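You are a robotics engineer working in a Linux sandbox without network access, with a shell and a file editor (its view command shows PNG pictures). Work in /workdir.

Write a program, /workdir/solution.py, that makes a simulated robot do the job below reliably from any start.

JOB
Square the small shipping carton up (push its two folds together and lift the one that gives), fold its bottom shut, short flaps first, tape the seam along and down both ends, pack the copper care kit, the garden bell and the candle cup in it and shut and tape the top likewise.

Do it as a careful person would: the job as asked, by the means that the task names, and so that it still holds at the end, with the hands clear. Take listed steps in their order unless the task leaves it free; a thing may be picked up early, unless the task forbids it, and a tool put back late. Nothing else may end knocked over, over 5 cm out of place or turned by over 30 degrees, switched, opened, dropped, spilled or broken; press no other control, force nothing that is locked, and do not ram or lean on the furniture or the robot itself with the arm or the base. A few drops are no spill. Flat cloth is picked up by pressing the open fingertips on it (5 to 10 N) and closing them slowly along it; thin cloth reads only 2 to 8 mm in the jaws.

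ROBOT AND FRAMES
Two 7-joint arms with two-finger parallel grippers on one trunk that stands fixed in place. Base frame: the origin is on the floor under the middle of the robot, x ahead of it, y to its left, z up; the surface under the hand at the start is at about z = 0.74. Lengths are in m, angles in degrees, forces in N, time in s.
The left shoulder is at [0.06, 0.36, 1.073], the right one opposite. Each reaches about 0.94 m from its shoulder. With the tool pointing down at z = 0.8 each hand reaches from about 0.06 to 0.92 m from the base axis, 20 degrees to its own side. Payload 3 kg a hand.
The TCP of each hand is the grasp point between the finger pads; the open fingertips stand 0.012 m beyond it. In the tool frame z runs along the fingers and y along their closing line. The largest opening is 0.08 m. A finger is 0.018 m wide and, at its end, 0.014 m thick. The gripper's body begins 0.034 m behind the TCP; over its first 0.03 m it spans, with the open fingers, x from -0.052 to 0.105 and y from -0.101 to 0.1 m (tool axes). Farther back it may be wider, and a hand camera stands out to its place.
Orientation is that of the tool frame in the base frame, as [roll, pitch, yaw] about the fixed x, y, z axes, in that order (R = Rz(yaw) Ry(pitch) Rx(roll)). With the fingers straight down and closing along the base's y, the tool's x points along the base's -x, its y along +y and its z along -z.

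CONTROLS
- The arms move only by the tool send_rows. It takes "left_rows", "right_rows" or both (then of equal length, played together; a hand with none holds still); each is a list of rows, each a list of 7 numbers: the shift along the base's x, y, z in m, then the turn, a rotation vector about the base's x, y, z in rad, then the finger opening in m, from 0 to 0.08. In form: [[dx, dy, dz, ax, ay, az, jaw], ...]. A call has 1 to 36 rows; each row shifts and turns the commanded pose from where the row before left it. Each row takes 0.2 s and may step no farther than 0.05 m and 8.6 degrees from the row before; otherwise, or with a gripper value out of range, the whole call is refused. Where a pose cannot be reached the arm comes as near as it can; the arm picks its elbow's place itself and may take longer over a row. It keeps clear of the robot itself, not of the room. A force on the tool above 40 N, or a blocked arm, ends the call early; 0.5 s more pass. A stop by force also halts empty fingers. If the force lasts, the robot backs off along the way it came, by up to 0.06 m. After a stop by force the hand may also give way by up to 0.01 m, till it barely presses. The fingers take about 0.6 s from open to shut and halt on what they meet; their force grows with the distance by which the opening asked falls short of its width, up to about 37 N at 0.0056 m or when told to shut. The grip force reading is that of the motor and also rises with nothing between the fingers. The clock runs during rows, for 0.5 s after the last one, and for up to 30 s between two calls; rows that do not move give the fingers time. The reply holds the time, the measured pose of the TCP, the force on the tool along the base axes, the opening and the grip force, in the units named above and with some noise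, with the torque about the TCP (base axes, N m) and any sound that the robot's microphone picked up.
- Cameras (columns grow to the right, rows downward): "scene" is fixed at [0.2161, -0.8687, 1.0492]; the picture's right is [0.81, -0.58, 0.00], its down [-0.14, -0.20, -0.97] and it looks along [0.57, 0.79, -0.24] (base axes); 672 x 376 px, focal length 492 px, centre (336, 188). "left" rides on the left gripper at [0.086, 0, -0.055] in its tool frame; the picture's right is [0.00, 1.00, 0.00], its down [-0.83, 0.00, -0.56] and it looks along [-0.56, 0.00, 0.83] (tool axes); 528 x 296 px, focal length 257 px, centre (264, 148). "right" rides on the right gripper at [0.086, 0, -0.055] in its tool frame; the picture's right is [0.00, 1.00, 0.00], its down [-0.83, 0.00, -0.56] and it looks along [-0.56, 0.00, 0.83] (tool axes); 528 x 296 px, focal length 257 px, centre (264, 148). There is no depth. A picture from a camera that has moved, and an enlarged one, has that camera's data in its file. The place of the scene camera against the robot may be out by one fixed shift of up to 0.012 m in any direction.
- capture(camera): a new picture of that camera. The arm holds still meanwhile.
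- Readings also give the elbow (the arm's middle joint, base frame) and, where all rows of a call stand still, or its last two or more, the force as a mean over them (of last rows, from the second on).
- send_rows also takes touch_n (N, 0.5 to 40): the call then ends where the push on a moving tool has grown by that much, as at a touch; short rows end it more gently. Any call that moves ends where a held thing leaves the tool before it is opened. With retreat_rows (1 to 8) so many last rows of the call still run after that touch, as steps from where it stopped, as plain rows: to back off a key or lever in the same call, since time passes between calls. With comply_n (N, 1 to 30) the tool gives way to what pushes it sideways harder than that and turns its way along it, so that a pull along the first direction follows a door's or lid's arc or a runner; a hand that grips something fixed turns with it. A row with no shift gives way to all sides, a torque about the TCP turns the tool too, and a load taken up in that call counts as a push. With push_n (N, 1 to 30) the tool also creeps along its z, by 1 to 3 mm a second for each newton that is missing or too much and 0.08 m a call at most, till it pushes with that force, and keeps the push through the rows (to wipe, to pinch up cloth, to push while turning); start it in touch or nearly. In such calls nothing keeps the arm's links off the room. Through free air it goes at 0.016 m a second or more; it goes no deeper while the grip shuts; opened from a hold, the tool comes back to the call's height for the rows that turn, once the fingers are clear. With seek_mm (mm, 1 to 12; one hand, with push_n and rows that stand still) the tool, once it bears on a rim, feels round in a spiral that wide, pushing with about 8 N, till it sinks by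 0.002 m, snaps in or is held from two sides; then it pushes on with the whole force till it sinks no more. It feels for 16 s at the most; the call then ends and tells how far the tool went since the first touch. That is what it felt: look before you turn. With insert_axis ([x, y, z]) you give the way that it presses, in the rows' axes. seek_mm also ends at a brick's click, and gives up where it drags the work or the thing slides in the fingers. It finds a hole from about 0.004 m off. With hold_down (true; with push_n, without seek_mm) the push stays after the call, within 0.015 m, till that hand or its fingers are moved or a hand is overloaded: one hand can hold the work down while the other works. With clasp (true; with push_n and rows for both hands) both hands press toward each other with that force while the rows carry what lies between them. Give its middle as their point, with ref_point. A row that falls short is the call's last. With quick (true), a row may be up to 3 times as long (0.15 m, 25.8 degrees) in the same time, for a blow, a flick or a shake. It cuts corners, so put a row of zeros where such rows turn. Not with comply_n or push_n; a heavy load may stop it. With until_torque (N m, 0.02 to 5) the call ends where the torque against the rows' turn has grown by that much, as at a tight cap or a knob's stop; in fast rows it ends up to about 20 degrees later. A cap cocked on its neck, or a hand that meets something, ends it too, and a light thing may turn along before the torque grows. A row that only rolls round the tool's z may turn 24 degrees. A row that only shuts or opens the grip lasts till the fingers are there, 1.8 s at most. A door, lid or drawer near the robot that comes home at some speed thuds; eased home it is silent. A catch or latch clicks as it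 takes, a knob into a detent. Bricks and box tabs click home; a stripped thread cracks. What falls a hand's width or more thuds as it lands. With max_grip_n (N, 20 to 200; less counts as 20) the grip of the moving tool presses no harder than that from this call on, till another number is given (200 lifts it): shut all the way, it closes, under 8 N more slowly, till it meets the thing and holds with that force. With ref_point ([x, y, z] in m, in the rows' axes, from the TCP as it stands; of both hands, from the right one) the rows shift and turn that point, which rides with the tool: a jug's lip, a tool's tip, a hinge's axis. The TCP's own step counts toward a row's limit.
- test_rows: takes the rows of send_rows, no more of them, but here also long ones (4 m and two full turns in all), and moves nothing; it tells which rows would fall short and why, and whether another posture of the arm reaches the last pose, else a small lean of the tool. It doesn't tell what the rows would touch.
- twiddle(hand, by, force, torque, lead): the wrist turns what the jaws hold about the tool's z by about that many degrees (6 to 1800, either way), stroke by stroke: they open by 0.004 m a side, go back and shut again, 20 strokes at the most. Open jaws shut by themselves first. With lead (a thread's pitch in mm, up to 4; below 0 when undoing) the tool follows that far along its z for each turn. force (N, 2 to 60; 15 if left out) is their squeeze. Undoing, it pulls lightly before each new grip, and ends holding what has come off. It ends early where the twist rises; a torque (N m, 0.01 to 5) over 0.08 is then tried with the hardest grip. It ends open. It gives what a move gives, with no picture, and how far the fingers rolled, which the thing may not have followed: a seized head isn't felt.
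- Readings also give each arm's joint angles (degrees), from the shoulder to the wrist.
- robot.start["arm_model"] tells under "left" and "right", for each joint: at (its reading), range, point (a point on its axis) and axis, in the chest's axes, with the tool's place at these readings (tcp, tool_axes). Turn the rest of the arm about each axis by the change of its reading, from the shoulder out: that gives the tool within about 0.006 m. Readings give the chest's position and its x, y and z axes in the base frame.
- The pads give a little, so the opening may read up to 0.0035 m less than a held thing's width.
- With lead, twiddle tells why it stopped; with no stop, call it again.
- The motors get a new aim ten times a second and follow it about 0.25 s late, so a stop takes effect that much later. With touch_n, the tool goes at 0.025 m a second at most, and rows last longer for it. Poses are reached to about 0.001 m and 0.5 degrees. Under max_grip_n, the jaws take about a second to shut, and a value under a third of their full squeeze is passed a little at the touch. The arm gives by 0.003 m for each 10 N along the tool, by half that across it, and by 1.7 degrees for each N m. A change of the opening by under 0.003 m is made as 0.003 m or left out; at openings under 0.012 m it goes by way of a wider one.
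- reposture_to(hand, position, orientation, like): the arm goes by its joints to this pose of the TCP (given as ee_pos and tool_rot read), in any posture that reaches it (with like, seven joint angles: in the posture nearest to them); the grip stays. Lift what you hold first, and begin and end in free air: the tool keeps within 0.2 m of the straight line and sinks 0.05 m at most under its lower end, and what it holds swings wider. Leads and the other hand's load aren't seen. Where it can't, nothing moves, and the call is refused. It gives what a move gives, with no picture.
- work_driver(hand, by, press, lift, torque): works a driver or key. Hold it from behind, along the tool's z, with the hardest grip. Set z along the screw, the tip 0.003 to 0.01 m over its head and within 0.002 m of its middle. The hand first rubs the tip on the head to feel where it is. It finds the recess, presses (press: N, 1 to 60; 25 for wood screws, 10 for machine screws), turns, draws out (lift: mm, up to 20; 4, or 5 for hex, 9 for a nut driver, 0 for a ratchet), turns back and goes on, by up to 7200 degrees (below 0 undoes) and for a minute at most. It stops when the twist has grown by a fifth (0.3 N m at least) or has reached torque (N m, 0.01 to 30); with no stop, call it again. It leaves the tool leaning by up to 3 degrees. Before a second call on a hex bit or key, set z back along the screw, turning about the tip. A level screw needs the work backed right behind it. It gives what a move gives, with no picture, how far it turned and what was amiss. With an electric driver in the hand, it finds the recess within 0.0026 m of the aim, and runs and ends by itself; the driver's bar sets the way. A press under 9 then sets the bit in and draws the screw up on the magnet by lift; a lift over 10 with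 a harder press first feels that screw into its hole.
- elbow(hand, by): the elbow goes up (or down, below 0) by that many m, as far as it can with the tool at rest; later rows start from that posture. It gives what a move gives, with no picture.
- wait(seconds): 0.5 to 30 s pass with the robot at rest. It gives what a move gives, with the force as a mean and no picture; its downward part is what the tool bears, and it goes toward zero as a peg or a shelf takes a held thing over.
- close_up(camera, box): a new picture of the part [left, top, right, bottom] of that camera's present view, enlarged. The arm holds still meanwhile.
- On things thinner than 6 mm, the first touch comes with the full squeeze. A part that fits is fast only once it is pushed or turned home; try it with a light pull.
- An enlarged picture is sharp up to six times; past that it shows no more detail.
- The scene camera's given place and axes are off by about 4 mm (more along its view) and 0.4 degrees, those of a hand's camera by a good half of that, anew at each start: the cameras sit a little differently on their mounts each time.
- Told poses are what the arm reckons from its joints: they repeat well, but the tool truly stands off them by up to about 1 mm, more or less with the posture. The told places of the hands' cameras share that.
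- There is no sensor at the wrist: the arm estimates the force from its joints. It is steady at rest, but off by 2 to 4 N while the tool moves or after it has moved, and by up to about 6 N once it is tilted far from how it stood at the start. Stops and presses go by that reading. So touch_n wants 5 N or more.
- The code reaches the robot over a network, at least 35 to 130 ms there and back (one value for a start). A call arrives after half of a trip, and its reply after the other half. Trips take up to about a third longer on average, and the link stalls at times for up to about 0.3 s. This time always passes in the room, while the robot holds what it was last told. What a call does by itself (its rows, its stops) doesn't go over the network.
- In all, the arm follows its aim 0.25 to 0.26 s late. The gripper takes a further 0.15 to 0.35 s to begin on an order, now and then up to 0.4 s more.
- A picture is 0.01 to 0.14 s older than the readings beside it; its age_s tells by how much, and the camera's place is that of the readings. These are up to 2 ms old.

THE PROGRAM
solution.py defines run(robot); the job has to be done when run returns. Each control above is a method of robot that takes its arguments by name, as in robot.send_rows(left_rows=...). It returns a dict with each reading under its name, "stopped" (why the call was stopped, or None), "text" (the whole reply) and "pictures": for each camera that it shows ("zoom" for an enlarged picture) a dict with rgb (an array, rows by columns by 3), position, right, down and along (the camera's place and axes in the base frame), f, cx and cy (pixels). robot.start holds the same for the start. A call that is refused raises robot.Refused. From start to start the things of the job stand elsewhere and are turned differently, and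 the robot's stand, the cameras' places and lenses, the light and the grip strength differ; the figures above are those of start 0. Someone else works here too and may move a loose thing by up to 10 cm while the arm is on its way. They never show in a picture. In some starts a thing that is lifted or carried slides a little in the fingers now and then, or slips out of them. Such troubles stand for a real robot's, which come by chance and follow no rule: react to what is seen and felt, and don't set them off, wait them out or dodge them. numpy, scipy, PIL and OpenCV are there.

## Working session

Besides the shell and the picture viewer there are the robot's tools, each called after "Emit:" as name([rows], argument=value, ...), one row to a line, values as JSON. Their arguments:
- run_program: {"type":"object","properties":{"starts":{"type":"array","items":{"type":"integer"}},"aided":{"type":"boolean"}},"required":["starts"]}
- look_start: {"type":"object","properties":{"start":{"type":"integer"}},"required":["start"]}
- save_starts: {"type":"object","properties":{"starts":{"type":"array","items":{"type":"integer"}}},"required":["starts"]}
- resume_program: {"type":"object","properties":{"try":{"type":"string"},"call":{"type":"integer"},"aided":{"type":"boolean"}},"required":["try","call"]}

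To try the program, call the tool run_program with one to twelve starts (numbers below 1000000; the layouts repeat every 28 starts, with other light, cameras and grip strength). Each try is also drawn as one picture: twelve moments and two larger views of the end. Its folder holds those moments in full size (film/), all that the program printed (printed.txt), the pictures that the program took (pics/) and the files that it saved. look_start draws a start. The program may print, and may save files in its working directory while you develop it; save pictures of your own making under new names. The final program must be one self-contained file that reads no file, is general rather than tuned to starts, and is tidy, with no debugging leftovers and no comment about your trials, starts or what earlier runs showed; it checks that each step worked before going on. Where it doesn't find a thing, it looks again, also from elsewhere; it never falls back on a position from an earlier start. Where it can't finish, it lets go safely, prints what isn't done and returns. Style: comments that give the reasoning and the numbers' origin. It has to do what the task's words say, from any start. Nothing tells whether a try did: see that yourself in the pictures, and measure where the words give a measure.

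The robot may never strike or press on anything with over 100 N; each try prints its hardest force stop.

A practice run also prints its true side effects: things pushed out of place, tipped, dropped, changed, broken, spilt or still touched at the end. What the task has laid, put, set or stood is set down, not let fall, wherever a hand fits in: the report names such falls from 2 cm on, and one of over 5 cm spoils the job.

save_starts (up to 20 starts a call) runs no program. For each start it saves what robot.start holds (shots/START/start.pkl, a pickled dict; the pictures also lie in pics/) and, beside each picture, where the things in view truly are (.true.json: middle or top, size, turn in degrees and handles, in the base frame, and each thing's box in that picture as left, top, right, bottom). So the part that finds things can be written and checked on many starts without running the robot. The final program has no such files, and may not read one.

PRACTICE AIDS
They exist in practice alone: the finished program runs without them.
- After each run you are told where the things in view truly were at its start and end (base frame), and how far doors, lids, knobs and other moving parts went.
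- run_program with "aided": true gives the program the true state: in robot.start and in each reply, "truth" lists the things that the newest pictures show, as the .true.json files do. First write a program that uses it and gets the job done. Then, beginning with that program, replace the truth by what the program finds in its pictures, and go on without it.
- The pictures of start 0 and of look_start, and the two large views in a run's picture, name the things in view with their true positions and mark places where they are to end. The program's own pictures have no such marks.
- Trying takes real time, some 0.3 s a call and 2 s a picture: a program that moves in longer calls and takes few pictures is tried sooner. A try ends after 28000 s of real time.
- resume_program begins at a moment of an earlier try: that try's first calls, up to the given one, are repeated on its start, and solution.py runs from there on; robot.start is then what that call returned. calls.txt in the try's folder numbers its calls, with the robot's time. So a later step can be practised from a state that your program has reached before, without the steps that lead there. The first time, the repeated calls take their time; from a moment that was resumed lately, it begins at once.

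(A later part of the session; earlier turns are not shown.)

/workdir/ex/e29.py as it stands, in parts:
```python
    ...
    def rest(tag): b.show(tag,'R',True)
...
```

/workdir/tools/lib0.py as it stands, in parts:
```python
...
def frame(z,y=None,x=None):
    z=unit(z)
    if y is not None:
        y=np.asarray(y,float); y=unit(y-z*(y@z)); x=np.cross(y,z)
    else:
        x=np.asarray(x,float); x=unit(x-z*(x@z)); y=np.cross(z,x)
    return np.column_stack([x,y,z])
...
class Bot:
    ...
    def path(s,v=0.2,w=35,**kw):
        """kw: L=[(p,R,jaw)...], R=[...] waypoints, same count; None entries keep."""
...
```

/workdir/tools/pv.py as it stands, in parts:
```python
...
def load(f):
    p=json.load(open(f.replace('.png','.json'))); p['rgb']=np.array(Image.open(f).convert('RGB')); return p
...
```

```bash
cd /workdir && cat tools/kin.py tools/geo.py tools/last.sh tools/mont.py; cat shots/20/pics/*scene*.true.json | head -c 6000
```

```text
import numpy as np,pickle
from scipy.spatial.transform import Rotation as Rot
from scipy.optimize import least_squares
def rod(a,t):
    x,y,z=a;K=np.array([[0,-z,y],[z,0,-x],[-y,x,0]]);return np.eye(3)+np.sin(t)*K+(1-np.cos(t))*K@K
class Arm:
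    def __init__(s,m,chest=(0,0,1.073)):
        s.at=np.radians(m['at']);s.lim=np.radians(m['range']);s.pt=np.array(m['point'])+chest
        s.ax=np.array(m['axis']);s.ax/=np.linalg.norm(s.ax,axis=1)[:,None]
        s.tcp=np.array(m['tcp'])+chest;s.R=Rot.from_matrix(np.array(m['tool_axes']).T).as_matrix()
    def fk(s,q):
        R=np.eye(3);t=np.zeros(3);P=[];Ax=[]
        for i in range(7):
            P.append(R@s.pt[i]+t);Ax.append(R@s.ax[i])
            Ri=rod(s.ax[i],q[i]-s.at[i]);t=R@(s.pt[i]-Ri@s.pt[i])+t;R=R@Ri
        return R@s.tcp+t,R@s.R,np.array(P),np.array(Ax)
    def ik(s,p,R,q0,it=60,null=0.1):
        q=q0.copy();mid=s.lim.mean(1);half=(s.lim[:,1]-s.lim[:,0])/2
        for k in range(it):
            pp,RR,P,Ax=s.fk(q)
            e=np.r_[p-pp,0.3*Rot.from_matrix(R@RR.T).as_rotvec()]
            if np.linalg.norm(e)<2e-4 and k>3:break
            J=np.vstack([np.cross(Ax,pp-P).T,0.3*Ax.T])
            Jp=J.T@np.linalg.inv(J@J.T+1e-4*np.eye(6))
            u=(q-mid)/half
            dq=Jp@e+(np.eye(7)-Jp@J)@(-null*u**5)
            n=np.abs(dq).max()
            if n>0.3:dq*=0.3/n
            q=np.clip(q+dq,s.lim[:,0]+0.01,s.lim[:,1]-0.01)
        return q,np.linalg.norm(e)
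    def best(s,p,R,n=12,seed=0):
        rng=np.random.default_rng(seed);out=[]
        for k in range(n):
            q0=s.at if k==0 else s.at+rng.normal(0,1,7)*[.5,.4,.7,.4,1.2,.7,1.5]
            q0=np.clip(q0,s.lim[:,0]+.1,s.lim[:,1]-.1)
            q,e=s.ik(p,R,q0)
            if e<1e-3:
                m=np.minimum(q-s.lim[:,0],s.lim[:,1]-q).min();out.append((np.degrees(m),np.degrees(q)))
        out.sort(key=lambda x:-x[0]);return out
st=pickle.load(open('/workdir/shots/0/start.pkl','rb'))
ARM={'L':Arm(st['arm_model']['left']),'R':Arm(st['arm_model']['right'])}
if __name__=='__main__':
    np.set_printoptions(precision=4,suppress=True)
    print(ARM['R'].fk(np.radians([-19.4,38.4,-7,85.2,4.5,57.2,-28.5]))[:2])
    for h in 'LR':
        print(ARM[h].fk(np.radians([0,0,0,90,0,90,0])))
import sys; sys.path.insert(0,'/workdir/tools')
from kin import *
from lib0 import *
def boxpts(lo,hi,st=0.012):
    g=[np.linspace(a,b,max(2,int((b-a)/st)+2)) for a,b in zip(lo,hi)]
    P=np.stack(np.meshgrid(*g,indexing='ij'),-1).reshape(-1,3)
    m=(np.isclose(P,lo)|np.isclose(P,hi)).any(1); return np.c_[P[m],np.zeros(m.sum())]
def caps(a,b,r,n=8): return np.c_[np.linspace(a,b,n),np.full(n,r)]
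def handpts(jaw,fingers=True):
    L=[boxpts((-.022,-.101,-.064),(.022,.101,-.034)),boxpts((-.031,-.101,-.1),(.031,.101,-.064)),boxpts((.075,-.02,-.07),(.105,.02,-.04)),boxpts((-.052,-.02,-.1),(-.03,.02,-.06)),
       caps((.085,0,-.06),(.03,0,-.12),.007),caps((0,0,-.135),(0,0,-.22),.046)]
    if fingers: L+=[boxpts((-.009,jaw/2,-.034),(.009,jaw/2+.014,.012)),boxpts((-.009,-jaw/2-.014,-.034),(.009,-jaw/2,.012))]
    return np.vstack(L)
def tf(S,p,R): return np.c_[S[:,:3]@R.T+p,S[:,3]]
def armpts(h,q):
    p,R,P,Ax=ARM[h].fk(q); b=Ax[5]*(1 if h=='R' else -1); W=P[5]; E=P[3]; f=Ax[4]
    top=p-R[:,2]*0.207
    return np.vstack([caps(W,top,.052),caps(W,W+b*.075,.055),caps(W+b*.085,W-f*.22+b*.03,.04),caps(W-f*.2,E,.06),caps(E,P[0],.065)])
def gunpts():
    a=np.linspace(0,6.28,24); L=[boxpts((-.06,-.011,-.019),(.075,.011,.019))]
    for w in (-.027,0,.027):
        L+=[np.c_[.132+.053*np.cos(a),.028+.053*np.sin(a),a*0+w,a*0],np.c_[.2368+.012*np.cos(a),-.0324+.012*np.sin(a),a*0+w,a*0],caps((.15,-.03,w),(.2255,-.0074,w),0.001)]
    return np.vstack(L)
from scipy.spatial.distance import cdist
def dist(S,T): return (cdist(S[:,:3],T[:,:3])-S[:,3,None]-T[None,:,3]).min()
def follow(h,poses,q=None):
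    arm=ARM[h]; q=(ARM['R'].at if q is None else q).copy(); out=[]; p0,R0=arm.fk(q)[:2]
    for p,R,*_ in poses:
        n=10; dr=logR(R@R0.T)
        for i in range(1,n+1): q,e=arm.ik(p0+(p-p0)*i/n,rv(dr*i/n)@R0,q,it=12,null=0.05)
        p0,R0=p,R; out.append((q.copy(),e))
    return out
def rep(h,name,q,e):
    arm=ARM[h]; m=np.degrees(np.minimum(q-arm.lim[:,0],arm.lim[:,1]-q))
    W=arm.fk(q)[2]; return f"{name:6s}{h} e{e*1000:3.0f} m{m.min():3.0f}(j{m.argmin()+1}) r{np.linalg.norm(W[5]-W[0]):.2f} q{np.degrees(q).round().astype(int).tolist()}"
#!/bin/bash
# montage of the pictures of the last run: cols scale [pattern]
cd /workdir; d=$(ls -d runs/* | tail -1); python3 tools/mont.py v/a.png ${1:-3} ${2:-0.8} $(ls $d/pics/*${3}*.png | grep -v /000_)
import sys
from PIL import Image, ImageDraw
def mont(files,out,cols=3,scale=1.0,labels=None):
    ims=[Image.open(f).convert('RGB') for f in files]
    w=int(max(i.width for i in ims)*scale);h=int(max(i.height for i in ims)*scale)
    rows=(len(ims)+cols-1)//cols
    M=Image.new('RGB',(w*cols,h*rows))
    for k,i in enumerate(ims):
        i=i.resize((int(i.width*scale),int(i.height*scale)),Image.LANCZOS)
        d=ImageDraw.Draw(i); d.text((3,3),labels[k] if labels else files[k][-28:],fill=(255,255,0))
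        M.paste(i,((k%cols)*w,(k//cols)*h))
    M.save(out)
if __name__=='__main__':
    mont(sys.argv[4:],sys.argv[1],int(sys.argv[2]),float(sys.argv[3]))
{"time_s": 0.0, "things": [{"name": "small shipping carton", "centre": [0.69, -0.075, 0.742], "size": [0.22, 0.111, 0.004], "yaw": -90.0, "tilt": 0, "foot_top_z": [0.74, 0.743]}, {"name": "copper care kit", "centre": [0.715, 0.345, 0.756], "size": [0.092, 0.05, 0.032], "yaw": 86.0, "tilt": 0, "foot_top_z": [0.74, 0.772], "box": [225, 158, 260, 184]}, {"name": "small shipping carton inside", "top": [0.64, -0.075, 0.818], "size": [0.208, 0.138], "yaw": -90.0}, {"name": "garden bell", "centre": [0.826, 0.197, 0.765], "size": [0.053, 0.053, 0.051], "yaw": -48.0, "tilt": 0, "foot_top_z": [0.74, 0.791], "box": [303, 165, 325, 189]}, {"name": "candle cup", "centre": [0.55, 0.226, 0.759], "size": [0.049, 0.048, 0.038], "yaw": -122.0, "tilt": 0, "foot_top_z": [0.74, 0.778], "box": [180, 187, 207, 212]}, {"name": "small shipping carton back bottom flap", "centre": [0.596, -0.225, 0.751], "handles": [[0.566, -0.261, 0.751]], "moves": "turns", "axis": [0.0, -1.0, 0.0], "pivot": [0.634, -0.225, 0.751], "now": 0.0, "shut_open": [90.0, 0.0], "box": [280, 258, 413, 348]}, {"name": "small shipping carton right bottom flap", "centre": [0.6, -0.26, 0.744], "handles": [[0.57, -0.236, 0.744]], "moves": "turns", "axis": [0.0, 1.0, -0.03], "pivot": [0.638, -0.26, 0.744], "now": -0.0, "shut_open": [90.0, 0.0], "box": [307, 297, 414, 350]}, {"name": "small shipping carton front bottom flap", "centre": [0.596, -0.075, 0.742], "handles": [[0.566, -0.039, 0.742]], "moves": "turns", "axis": [0.0, 1.0, 0.0], "pivot": [0.634, -0.075, 0.742], "now": 0.0, "shut_open": [90.0, 0.0], "box": [239, 240, 316, 298]}, {"name": "small shipping carton back wall",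 "centre": [0.69, -0.225, 0.751], "moves": "turns", "axis": [-1.0, 0.0, 0.0], "pivot": [0.69, -0.335, 0.749], "now": 178.0, "shut_open": [90.0, 0.0], "box": [319, 239, 473, 327]}, {"name": "small shipping carton left bottom flap", "centre": [0.6, -0.04, 0.748], "handles": [[0.57, -0.064, 0.749]], "moves": "turns", "axis": [0.0, -1.0, 0.03], "pivot": [0.638, -0.04, 0.748], "now": 0.0, "shut_open": [90.0, 0.0], "box": [241, 228, 321, 271]}, {"name": "small shipping carton right wall", "centre": [0.69, -0.26, 0.744], "moves": "turns", "axis": [-1.0, 0.0, 0.0], "pivot": [0.69, -0.185, 0.743], "now": 2.0, "shut_open": [90.0, 0.0], "box": [415, 300, 471, 328]}, {"name": "small shipping carton left wall", "centre": [0.69, -0.04, 0.748], "moves": "turns", "axis": [-1.0, 0.0, 0.0], "pivot": [0.69, -0.115, 0.749], "now": 2.0, "shut_open": [90.0, 0.0], "box": [277, 214, 371, 257]}, {"name": "small shipping carton back top flap", "centre": [0.784, -0.225, 0.751], "handles": [[0.814, -0.225, 0.751]], "moves": "turns", "axis": [0.0, 1.0, 0.0], "pivot": [0.746, -0.225, 0.751], "now": 0.0, "shut_open": [90.0, 0.0], "box": [374, 229, 504, 296]}, {"name": "small shipping carton right top flap", "centre": [0.78, -0.26, 0.744], "handles": [[0.81, -0.26, 0.744]], "moves": "turns", "axis": [0.0, -1.0, 0.03], "pivot": [0.742, -0.26, 0.744], "now": -0.0, "shut_open": [90.0, 0.0], "box": [473, 282, 502, 298]}, {"name": "small shipping carton front top flap", "centre": [0.784, -0.075, 0.742], "handles": [[0.814, -0.075, 0.742]], "moves": "turns", "axis": [0.0, -1.0, 0.0], "pivot": [0.746, -0.075, 0.742], "now": 0.0, "shut_open": [90.0, 0.0]}, {"name": "small shipping carton left top flap", "centre": [0.78, -0.04, 0.748], "handles": [[0.81, -0.04, 0.748]], "moves": "turns", "axis": [0.0, 1.0, -0.03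], "pivot": [0.742, -0.04, 0.748], "now": 0.0, "shut_open": [90.0, 0.0], "box": [324, 205, 402, 239]}]}
```

```bash
cd /workdir && python3 tools/mont.py v/a.png 3 1.0 $(ls runs/049_start13/pics/*.png | grep -v /000_ ) ; ls runs/049_start13/pics; cat runs/049_start13/pics/002*.json
```

```text
000_left.json
000_left.png
000_right.json
000_right.png
000_scene.json
000_scene.png
002_left.json
002_left.png
003_right.json
003_right.png
005_left.json
005_left.png
006_right.json
006_right.png
009_right.json
009_right.png
011_left.json
011_left.png
012_right.json
012_right.png
014_left.json
014_left.png
017_left.json
017_left.png
018_right.json
018_right.png
{"position": [0.525, 0.1, 1.2202], "right": [-0.002, 1.0, 0.0037], "down": [0.9287, 0.0006, 0.3709], "along": [0.3709, 0.0042, -0.9286], "f": 257.0, "cx": 264.0, "cy": 148.0, "age_s": 0.13}
```

View /workdir/v/a.png

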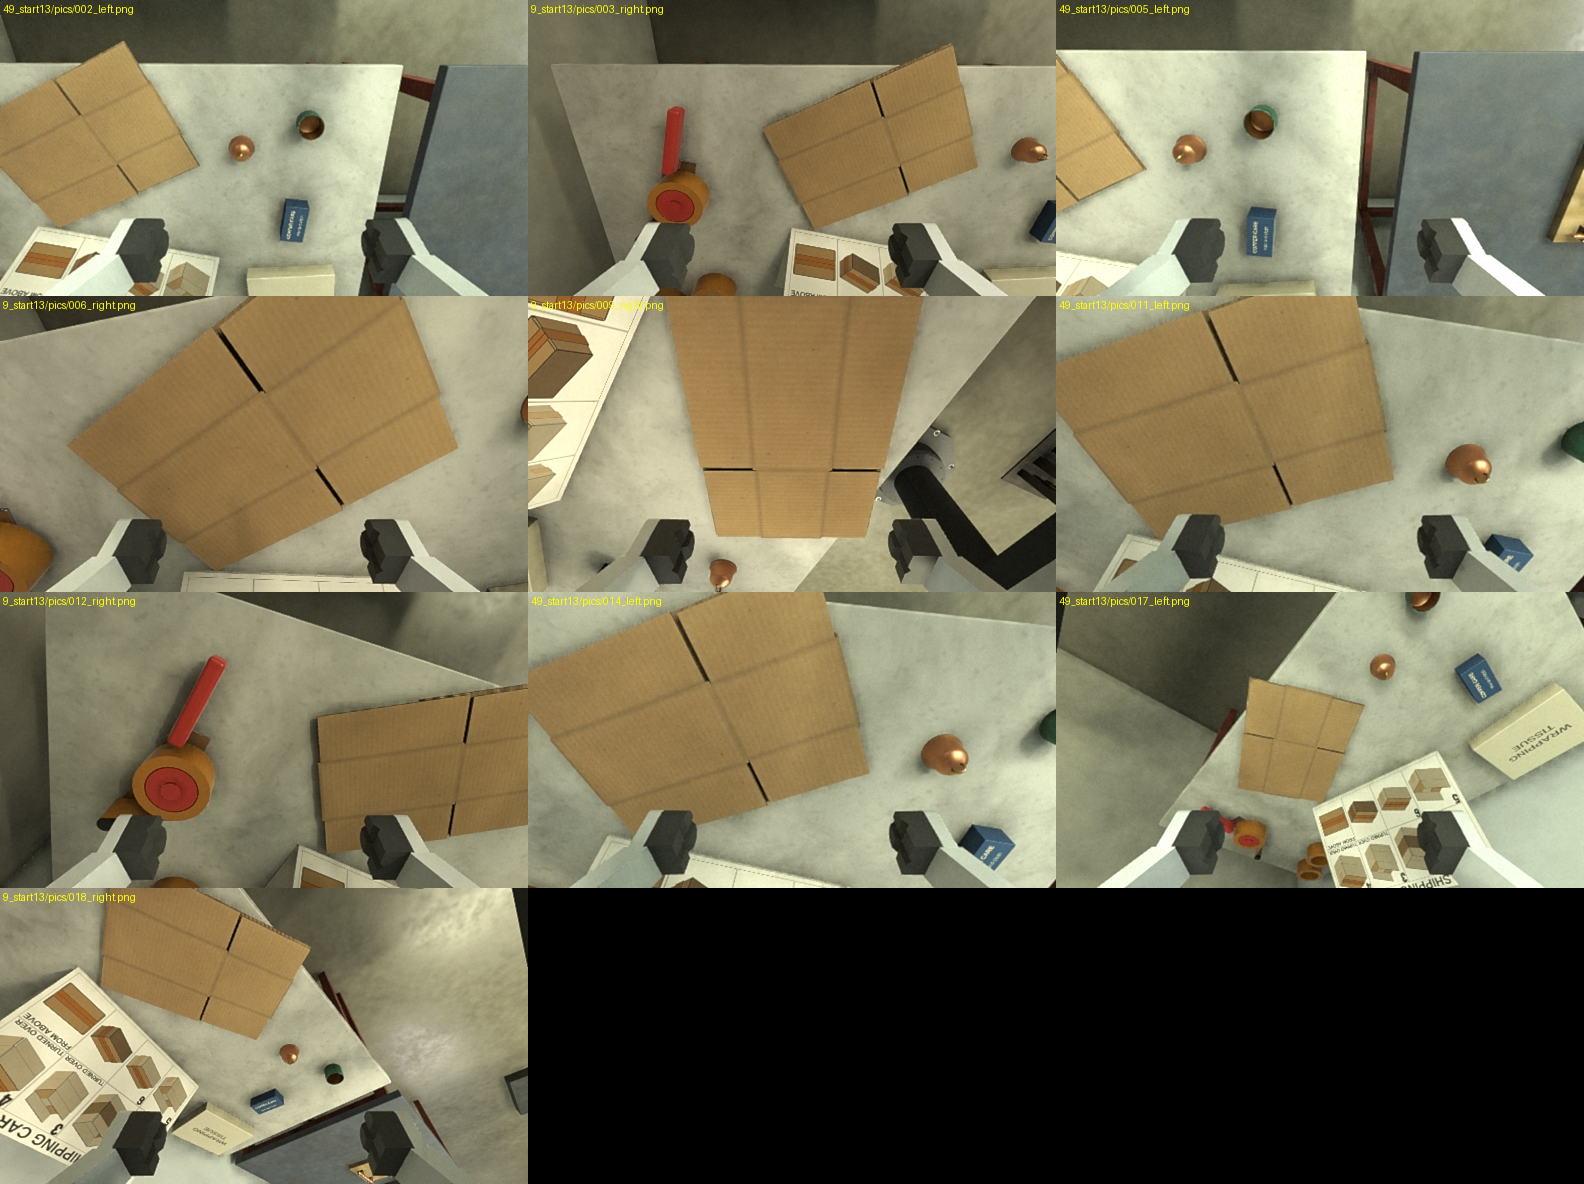

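```bash
cd /workdir && python3 tools/mont.py v/a.png 4 0.75 $(for s in 0 3 5 7 9 15 17 21 22 25 26; do ls runs/049_start$s/pics/002_left.png runs/049_start$s/pics/003_right.png; done); grep -h '"f"' runs/049_start*/pics/002_left.json | sed 's/.*"f"/f/' | sort | uniq -c
```

```text
      1 f: 257.0, "cx": 264.0, "cy": 148.0, "age_s": 0.019}
      1 f: 257.0, "cx": 264.0, "cy": 148.0, "age_s": 0.025}
      1 f: 257.0, "cx": 264.0, "cy": 148.0, "age_s": 0.029}
      1 f: 257.0, "cx": 264.0, "cy": 148.0, "age_s": 0.032}
      1 f: 257.0, "cx": 264.0, "cy": 148.0, "age_s": 0.037}
      1 f: 257.0, "cx": 264.0, "cy": 148.0, "age_s": 0.073}
      1 f: 257.0, "cx": 264.0, "cy": 148.0, "age_s": 0.079}
      1 f: 257.0, "cx": 264.0, "cy": 148.0, "age_s": 0.094}
      1 f: 257.0, "cx": 264.0, "cy": 148.0, "age_s": 0.09}
      1 f: 257.0, "cx": 264.0, "cy": 148.0, "age_s": 0.103}
      1 f: 257.0, "cx": 264.0, "cy": 148.0, "age_s": 0.113}
      1 f: 257.0, "cx": 264.0, "cy": 148.0, "age_s": 0.13}
```

View /workdir/v/a.png

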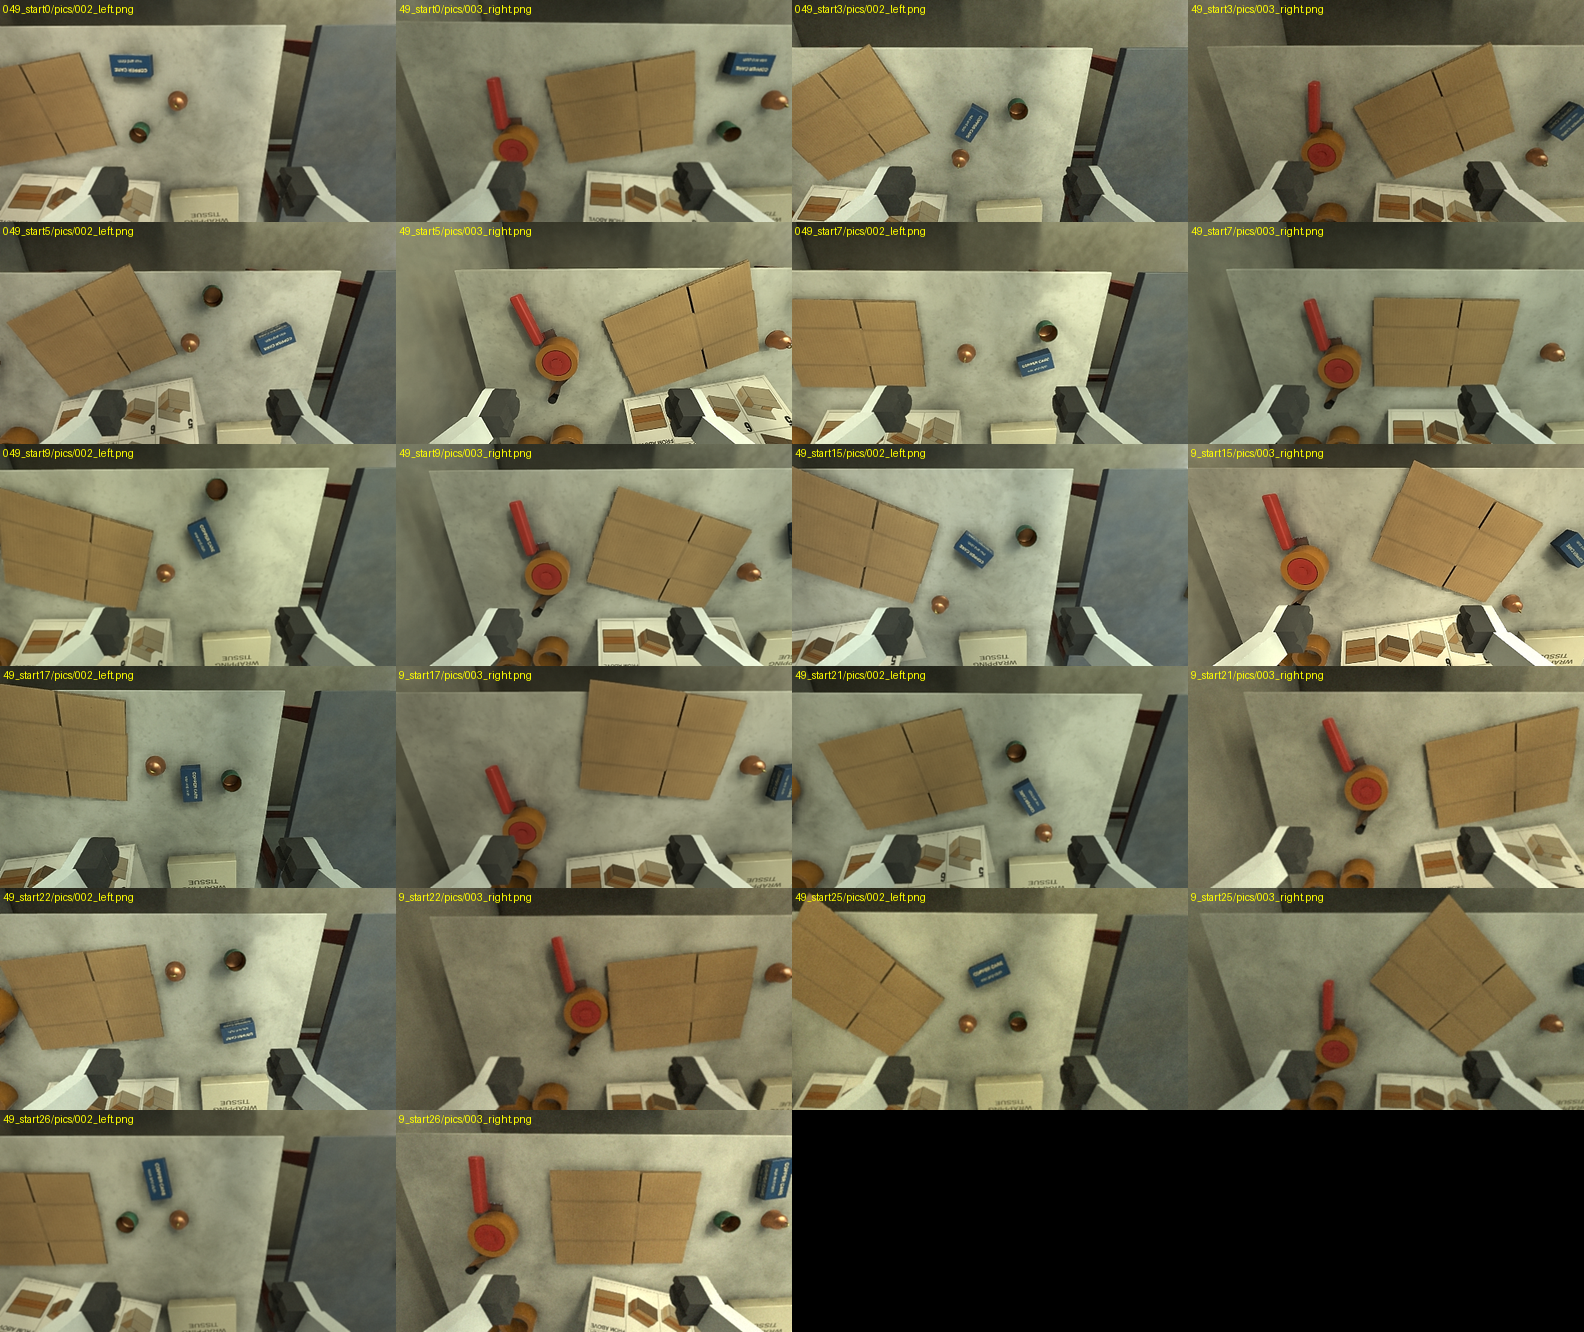

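```bash
cd /workdir && ls runs | tr '\n' ' '; for d in runs/045* runs/046* runs/048* runs/043*; do echo; echo $d; ls $d/pics | grep png | tr '\n' ' '; done
```

```text
003_start0 004_start0 005_start0 006_start0 007_start0 008_start4 009_start19 010_start20 011_start20 012_start20 013_start20 014_start20 015_start20 016_start20 017_start20 018_start20 019_start20 020_start20 021_start20 022_start20 023_start20 024_start20 025_start20 026_start20 027_start20 028_start20 029_start20 030_start20 031_start20 032_start20 033_start20 034_start20 035_start20 036_start20 037_start20 038_start20 039_start20 040_start20 041_start20 042_start20 043_start20 044_start20 045_start20 046_start20 047_start20 048_start20 049_start0 049_start13 049_start15 049_start17 049_start21 049_start22 049_start25 049_start26 049_start3 049_start5 049_start7 049_start9 
runs/045_start20
207_zoom.png 208_scene.png 209_scene.png 223_scene.png 225_scene.png 227_scene.png 229_scene.png 232_scene.png 234_scene.png 
runs/046_start20
237_scene.png 238_scene.png 239_scene.png 243_scene.png 245_scene.png 247_scene.png 252_left.png 256_left.png 258_scene.png 260_left.png 261_scene.png 264_left.png 268_left.png 271_left.png 274_scene.png 276_left.png 277_scene.png 280_left.png 284_left.png 287_left.png 290_scene.png 292_left.png 293_scene.png 296_left.png 298_left.png 299_scene.png 
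runs/048_start20
303_scene.png 304_scene.png 305_scene.png 308_scene.png 311_scene.png 319_scene.png 323_scene.png 325_scene.png 326_left.png 328_scene.png 336_scene.png 339_scene.png 342_scene.png 345_scene.png 347_right.png 355_right.png 357_right.png 363_scene.png 391_left.png 392_scene.png 
runs/043_start20
173_left.png 174_scene.png 197_zoom.png 205_zoom.png 
```

```bash
cd /workdir && python3 tools/mont.py v/a.png 3 1.0 runs/046_start20/pics/{252_left,256_left,264_left,284_left,298_left}.png runs/048_start20/pics/{326_left,347_right,357_right,391_left}.png
```

```text
(no output)
```

View /workdir/v/a.png

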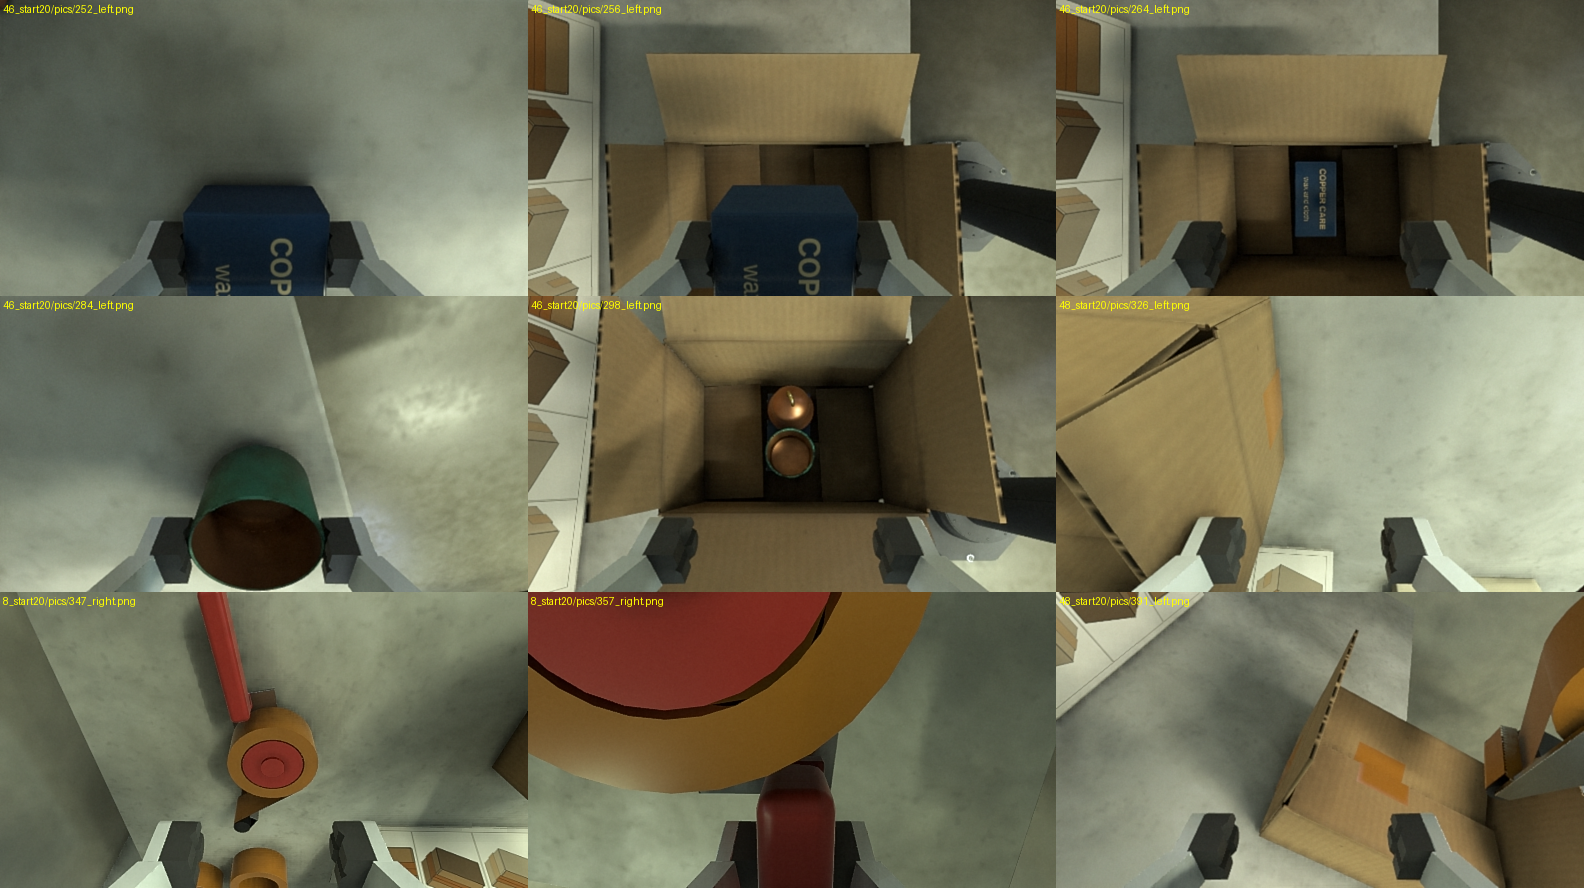

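```bash
cd /workdir && mkdir -p src && cat runs/048_start20/calls.txt | sed -n '1,3p;352,372p' | cut -c1-220; grep -h -i "NOTE" runs/0{43,48}_start20/printed.txt | sort | uniq -c | sort -rn | head -12 | cut -c1-250; cat ex/e21.py | head -30
```

```text
1 3.3 s send_rows
2 4.9 s send_rows
3 6.3 s send_rows
      6    NOTE heard: rip
      3    NOTE heard: snap
      1    NOTE left hand out of reach, approached as far as the arm can: row 23 (row 23: joint 2, 7 at its end (1 is at the shoulder); short by 0.001 m and 5.0 degrees)
      1    NOTE heard: rip, rip, rip
      1    NOTE heard: rip, rip
def run(robot):
    b=Bot(robot); b.jaw['R']=0; b.cap('scene'); b.scene=b.last['pictures']['scene']
    C=A(0.68,-0.1225,0.871); s=EX; l=EY
    g=grip()
    zt=C[2]+0.0555+0.0036
    def gp(x,z,th=0): return gtool(gunG(s,th),A(C[0],C[1],zt+z)+s*x,g)
    b.cmd['R']=gp(0.116,-0.055)
    for x,z in ((0.116,-0.03),(0.116,-0.005),(0.112,0.005),(0.10,0.008),(0.08,0.008),(0.05,0.008),(0.02,0.008)):
        b.path(R=[gp(x,z)],v=0.03); b.show((x,z),'R')
    cstate(b,'mid',only='g bottom'); gunrep(b,g,'mid'); szoom(b,A(0.72,-0.12,0.93),0.06)
    b.go('L',b.cmd['L'][0]+EZ*0.05-EX*0.03,v=0.05); cstate(b,'Lfree',only='bottom'); b.cap('left')
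    b.go('L',*campose(A(0.68,0.1,1.06),A(0.72,-0.12,0.93),-EX)); b.show('L','L',True); b.cap('left')
    for x,z in ((-0.01,0.008),(-0.04,0.008)):
        b.path(R=[gp(x,z)],v=0.03); b.show((x,z),'R'); cstate(b,x,cam='left',only='bottom')
    print(b.truth.keys())
```

```bash
cd /workdir && python3 - <<'E'
import json,glob,numpy as np
for s in (0,3,5,7,9,13,15,17,21,22,26):
    T=json.load(open(f'runs/049_start{s}/truth.json'))
    d={}
    for tr in T:
        for t in tr:
            if 'centre' in t and ('carton ' not in t['name'] or 'leaflet' in t['name']): d.setdefault(t['name'],[]).append(t['centre'][:2]+[t.get('yaw',0)])
    print(s,[(k[:12],np.ptp(np.array(v),axis=0).round(3).tolist()) for k,v in d.items() if np.ptp(np.array(v),axis=0)[:2].max()>0.002], list(d) if s==0 else '')
print([t for tr in T for t in tr if 'gun' in t['name']][0])
E
```

```text
0 [] ['small shipping carton', 'copper care kit', 'garden bell', 'candle cup', 'red tape gun']
3 [] 
5 [] 
7 [] 
9 [] 
13 [] 
15 [] 
17 [] 
21 [] 
22 [] 
26 [] 
{'name': 'red tape gun', 'centre': [0.711, -0.682, 0.769], 'size': [0.307, 0.125, 0.058], 'yaw': -7.0, 'tilt': 0, 'foot_top_z': [0.74, 0.798], 'handles': [[0.616, -0.689, 0.769]]}
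```

```bash
cd /workdir && cat > src/a_head.py <<'E'
"""Set up a flat shipping carton, tape its bottom, pack three things, tape its top.

The work is done at one place in front of the robot that both arms reach well:
  1. the goods are parked to the left of that place and the flat carton is slid onto it,
  2. the carton is squared into a tube and stood on its top flaps,
  3. the bottom, now uppermost, is folded (short flaps first) and taped,
  4. the box is turned over and packed, and the top is folded and taped the same way.
Things are found by fitting their known shapes to the hand cameras' pictures. Every step
looks first and checks afterwards, and is repeated if the check fails.

Lengths are in m, angles in degrees, all in the robot's base frame unless said otherwise.
"""
from collections import namedtuple

import cv2
import numpy as np
from scipy.spatial.transform import Rotation

# ---------------------------------------------------------------------------------------
# Geometry
# ---------------------------------------------------------------------------------------
EX, EY, EZ = np.eye(3)
DOWN = np.diag([-1.0, 1.0, -1.0])   # fingers down, closing along y, camera toward the robot
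TABLE = 0.74                        # height of the table top


def vec(*values):
    return np.array(values, float)


def unit(v):
    return v / np.linalg.norm(v)


def sin(degrees):
    return np.sin(np.radians(degrees))


def cos(degrees):
    return np.cos(np.radians(degrees))


def wrap(angle, period=360.0):
    """The equivalent angle that is nearest to zero."""
    return (angle + period / 2) % period - period / 2


def heading(degrees):
    return vec(cos(degrees), sin(degrees), 0)


def azimuth(v):
    return np.degrees(np.arctan2(v[1], v[0]))


def at_height(p, z):
    return vec(p[0], p[1], z)


def rot(axis, degrees):
    return Rotation.from_rotvec(unit(axis) * np.radians(degrees)).as_matrix()


def rotvec(R):
    return Rotation.from_matrix(R).as_rotvec()


def matrix(rotation_vector):
    return Rotation.from_rotvec(rotation_vector).as_matrix()


def leaning(toward, lean=0.0):
    """Tool axes with the camera on the side `toward` (an azimuth) and the fingers tilted
    from straight down by `lean` to that side, which lifts the camera."""
    return rot(EZ, toward) @ rot(EY, -lean) @ np.diag([1.0, -1.0, -1.0])


class Trouble(Exception):
    """A step did not go as planned. It may be tried again."""


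class GiveUp(Exception):
    """A step cannot be made to work."""

E
cat > src/b_arms.py <<'E'

# ---------------------------------------------------------------------------------------
# Arms
# ---------------------------------------------------------------------------------------
Pose = namedtuple("Pose", "p R jaw", defaults=(None, None))   # None: stays as it is
HANDS = ("left", "right")
SIDE = {"left": 1, "right": -1}
OPEN = 0.08
CAMERA_AT = vec(0.086, 0, -0.055)          # hand camera, tool frame
CAMERA_ALONG = unit(vec(-0.56, 0, 0.83))
# Fingers are 18 mm wide and end 12 mm beyond the TCP, so these are the two edges of their
# ends. A tool that leans touches with one of them.
TIP_CAMERA_SIDE = vec(0.009, 0, 0.012)
TIP_FAR_SIDE = vec(-0.009, 0, 0.012)
TIP_MIDDLE = vec(0, 0, 0.012)
# The last joint spans 328 degrees. As a twist about the vertical from DOWN, the middle of
# that span is here; a hand must not be turned through the side opposite to it.
TWIST_MIDDLE = {"left": -60.0, "right": 60.0}


def tip_pose(point, R, jaw=None, tip=TIP_CAMERA_SIDE):
    """The pose that puts an edge of the fingertips at `point`."""
    return Pose(point - R @ tip, R, jaw)


def view_pose(target, turn, slant, distance):
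    """The pose from which the hand camera sees `target` in the middle of its picture,
    `slant` off the vertical, looking toward the azimuth `turn`."""
    R = rot(EZ, turn) @ rot(EY, 34.0 - slant) @ DOWN      # the camera is mounted at 34 degrees
    return Pose(target - R @ (CAMERA_ALONG * distance + CAMERA_AT), R, OPEN)


def swing_twist(hand, R):
    """Split a tool orientation into its lean (a rotation vector) and its twist."""
    axis = np.cross(-EZ, R[:, 2])
    size = np.linalg.norm(axis)
    swing = axis / max(size, 1e-9) * np.arctan2(size, -R[2, 2])
    twist = azimuth((matrix(swing).T @ R @ DOWN.T)[:, 0])
    return swing, TWIST_MIDDLE[hand] + wrap(twist - TWIST_MIDDLE[hand])


class Arms:
    """Turns absolute poses into the robot's relative rows, and failures into Trouble."""

    def __init__(self, robot):
        self.robot = robot
        self.reading = robot.start
        self.heard = ""
        self.aim = {}
        for hand in HANDS:
            self.aim[hand] = self.pose(hand)

    def pose(self, hand):
        angles = self.reading[hand + "_tool_rot"]
        return Pose(vec(*self.reading[hand + "_ee_pos"]),
                    Rotation.from_euler("xyz", angles, degrees=True).as_matrix(),
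                    self.gap(hand))

    def gap(self, hand):
        return min(max(self.reading[hand + "_finger_gap"], 0.0), OPEN)

    def force(self, hand):
        return vec(*self.reading[hand + "_ft_force"])

    def _aim_from_reading(self, hands):
        for hand in hands:
            self.aim[hand] = self.pose(hand)._replace(jaw=self.aim[hand].jaw)

    def _filled(self, pose, before):
        return Pose(*(old if new is None else new for new, old in zip(pose, before)))

    def move(self, speed=0.2, turn=35.0, touch=None, **ways):
        """Move in straight lines through `left=` and/or `right=`, each a Pose or a list
        of them (lists of equal length are played together). Speeds are in m/s and deg/s.
        With `touch` (N) the move ends at a contact; returns whether it did."""
        ways = {h: [way] if isinstance(way, Pose) else way for h, way in ways.items()}
        rows = {hand: [] for hand in ways}
        now = {hand: self.aim[hand] for hand in ways}
        for poses in zip(*ways.values()):
            goal = {h: self._filled(pose, now[h]) for h, pose in zip(ways, poses)}
            step = {h: np.r_[goal[h].p - now[h].p, rotvec(goal[h].R @ now[h].R.T)] for h in ways}
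            # A row lasts 0.2 s and may go 0.05 m and 8.6 degrees.
            count = max(max(np.linalg.norm(s[:3]) / min(0.2 * speed, 0.049),
                            np.degrees(np.linalg.norm(s[3:])) / min(0.2 * turn, 8.4))
                        for s in step.values())
            count = max(1, int(np.ceil(count - 1e-6)))
            for hand in ways:
                rows[hand] += [[*map(float, step[hand] / count), float(goal[hand].jaw)]] * count
            now = goal
        options = {} if touch is None else {"touch_n": touch}
        for first in range(0, len(next(iter(rows.values()))), 36):
            part = {hand: rows[hand][first:first + 36] for hand in ways}
            try:
                reply = self.robot.send_rows(**{h + "_rows": part[h] for h in ways}, **options)
            except self.robot.Refused as refusal:
                raise Trouble(f"a move was refused ({refusal})")
            self.reading = reply
            self.heard += "".join(line for line in reply["text"].splitlines() if "heard" in line)
            for hand in ways:
                p, R, jaw = self.aim[hand]
                for row in part[hand]:
                    p, R, jaw = p + row[:3], matrix(row[3:6]) @ R, row[6]
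                self.aim[hand] = Pose(p, R, jaw)
            if reply["stopped"] or "out of reach" in reply["text"]:
                self._aim_from_reading(ways)
                reason = reply["stopped"] or "a pose was out of reach"
                if touch is not None and "touch" in reason:
                    return True
                raise Trouble(reason)
        return False

    def fly(self, speed=0.24, **ways):
        """Like move, but through free air. Lean and twist change evenly and apart, so the
        wrist takes the way round that its last joint allows. On arrival the aim is set
        to the measured pose, which clears any offset left by earlier stops."""
        ways = {h: [way] if isinstance(way, Pose) else way for h, way in ways.items()}
        legs = {hand: [] for hand in ways}
        now = {hand: self.aim[hand] for hand in ways}
        for poses in zip(*ways.values()):
            goal = {h: self._filled(pose, now[h]) for h, pose in zip(ways, poses)}
            ends = {h: (*swing_twist(h, now[h].R), *swing_twist(h, goal[h].R)) for h in ways}
            count = 1 + int(max(abs(e[3] - e[1]) for e in ends.values()) / 25)
            for hand, (swing0, twist0, swing1, twist1) in ends.items():
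                for t in np.arange(1, count + 1) / count:
                    R = matrix(swing0 + t * (swing1 - swing0)) @ rot(EZ, twist0 + t * (twist1 - twist0))
                    p = now[hand].p + t * (goal[hand].p - now[hand].p)
                    legs[hand].append(Pose(p, R @ DOWN, goal[hand].jaw))
            now = goal
        # Two rows at rest let the arm catch up with its aim before it is read.
        self.move(speed=speed, turn=42, **{hand: legs[hand] + legs[hand][-1:] * 2 for hand in ways})
        self._aim_from_reading(ways)

    def shifted(self, hand, by, jaw=None):
        return Pose(self.aim[hand].p + by, None, jaw)

    def grip(self, hand, jaw):
        """Open or shut the fingers and return their opening once they have come to rest."""
        self.move(**{hand: [Pose(None, None, jaw)] * 3})
        return self.gap(hand)

    def wait(self, seconds):
        self.reading = self.robot.wait(seconds=seconds)

    def raise_elbow(self, hand):
        self.reading = self.robot.elbow(hand=hand, by=0.3)

E
python3 - <<'E'
import sys; sys.path.insert(0,'/workdir/tools')
exec(open('/workdir/src/a_head.py').read()); exec(open('/workdir/src/b_arms.py').read())
import lib0
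d=lib0.rot(EZ,-70)@EX
print(np.abs(leaning(-70,28)-lib0.rot(np.cross(d,EZ),28)@lib0.frame(-EZ,x=d)).max(), np.abs(leaning(180)-DOWN).max())
print(np.abs(leaning(90,-5)-lib0.rot(EX,-5)@lib0.frame(-EZ,x=EY)).max())
print(np.abs(leaning(180,-30)-lib0.rot(EY,-30)@lib0.frame(-EZ,y=EY)).max())
g=lib0.grip(); print(np.abs(g[1]-leaning(0,26)).max())
E
```

```text
2.220446049250313e-16 1.2246467991473532e-16
2.2204460492503136e-16
1.2246467991473532e-16
5.551115123125783e-17
```

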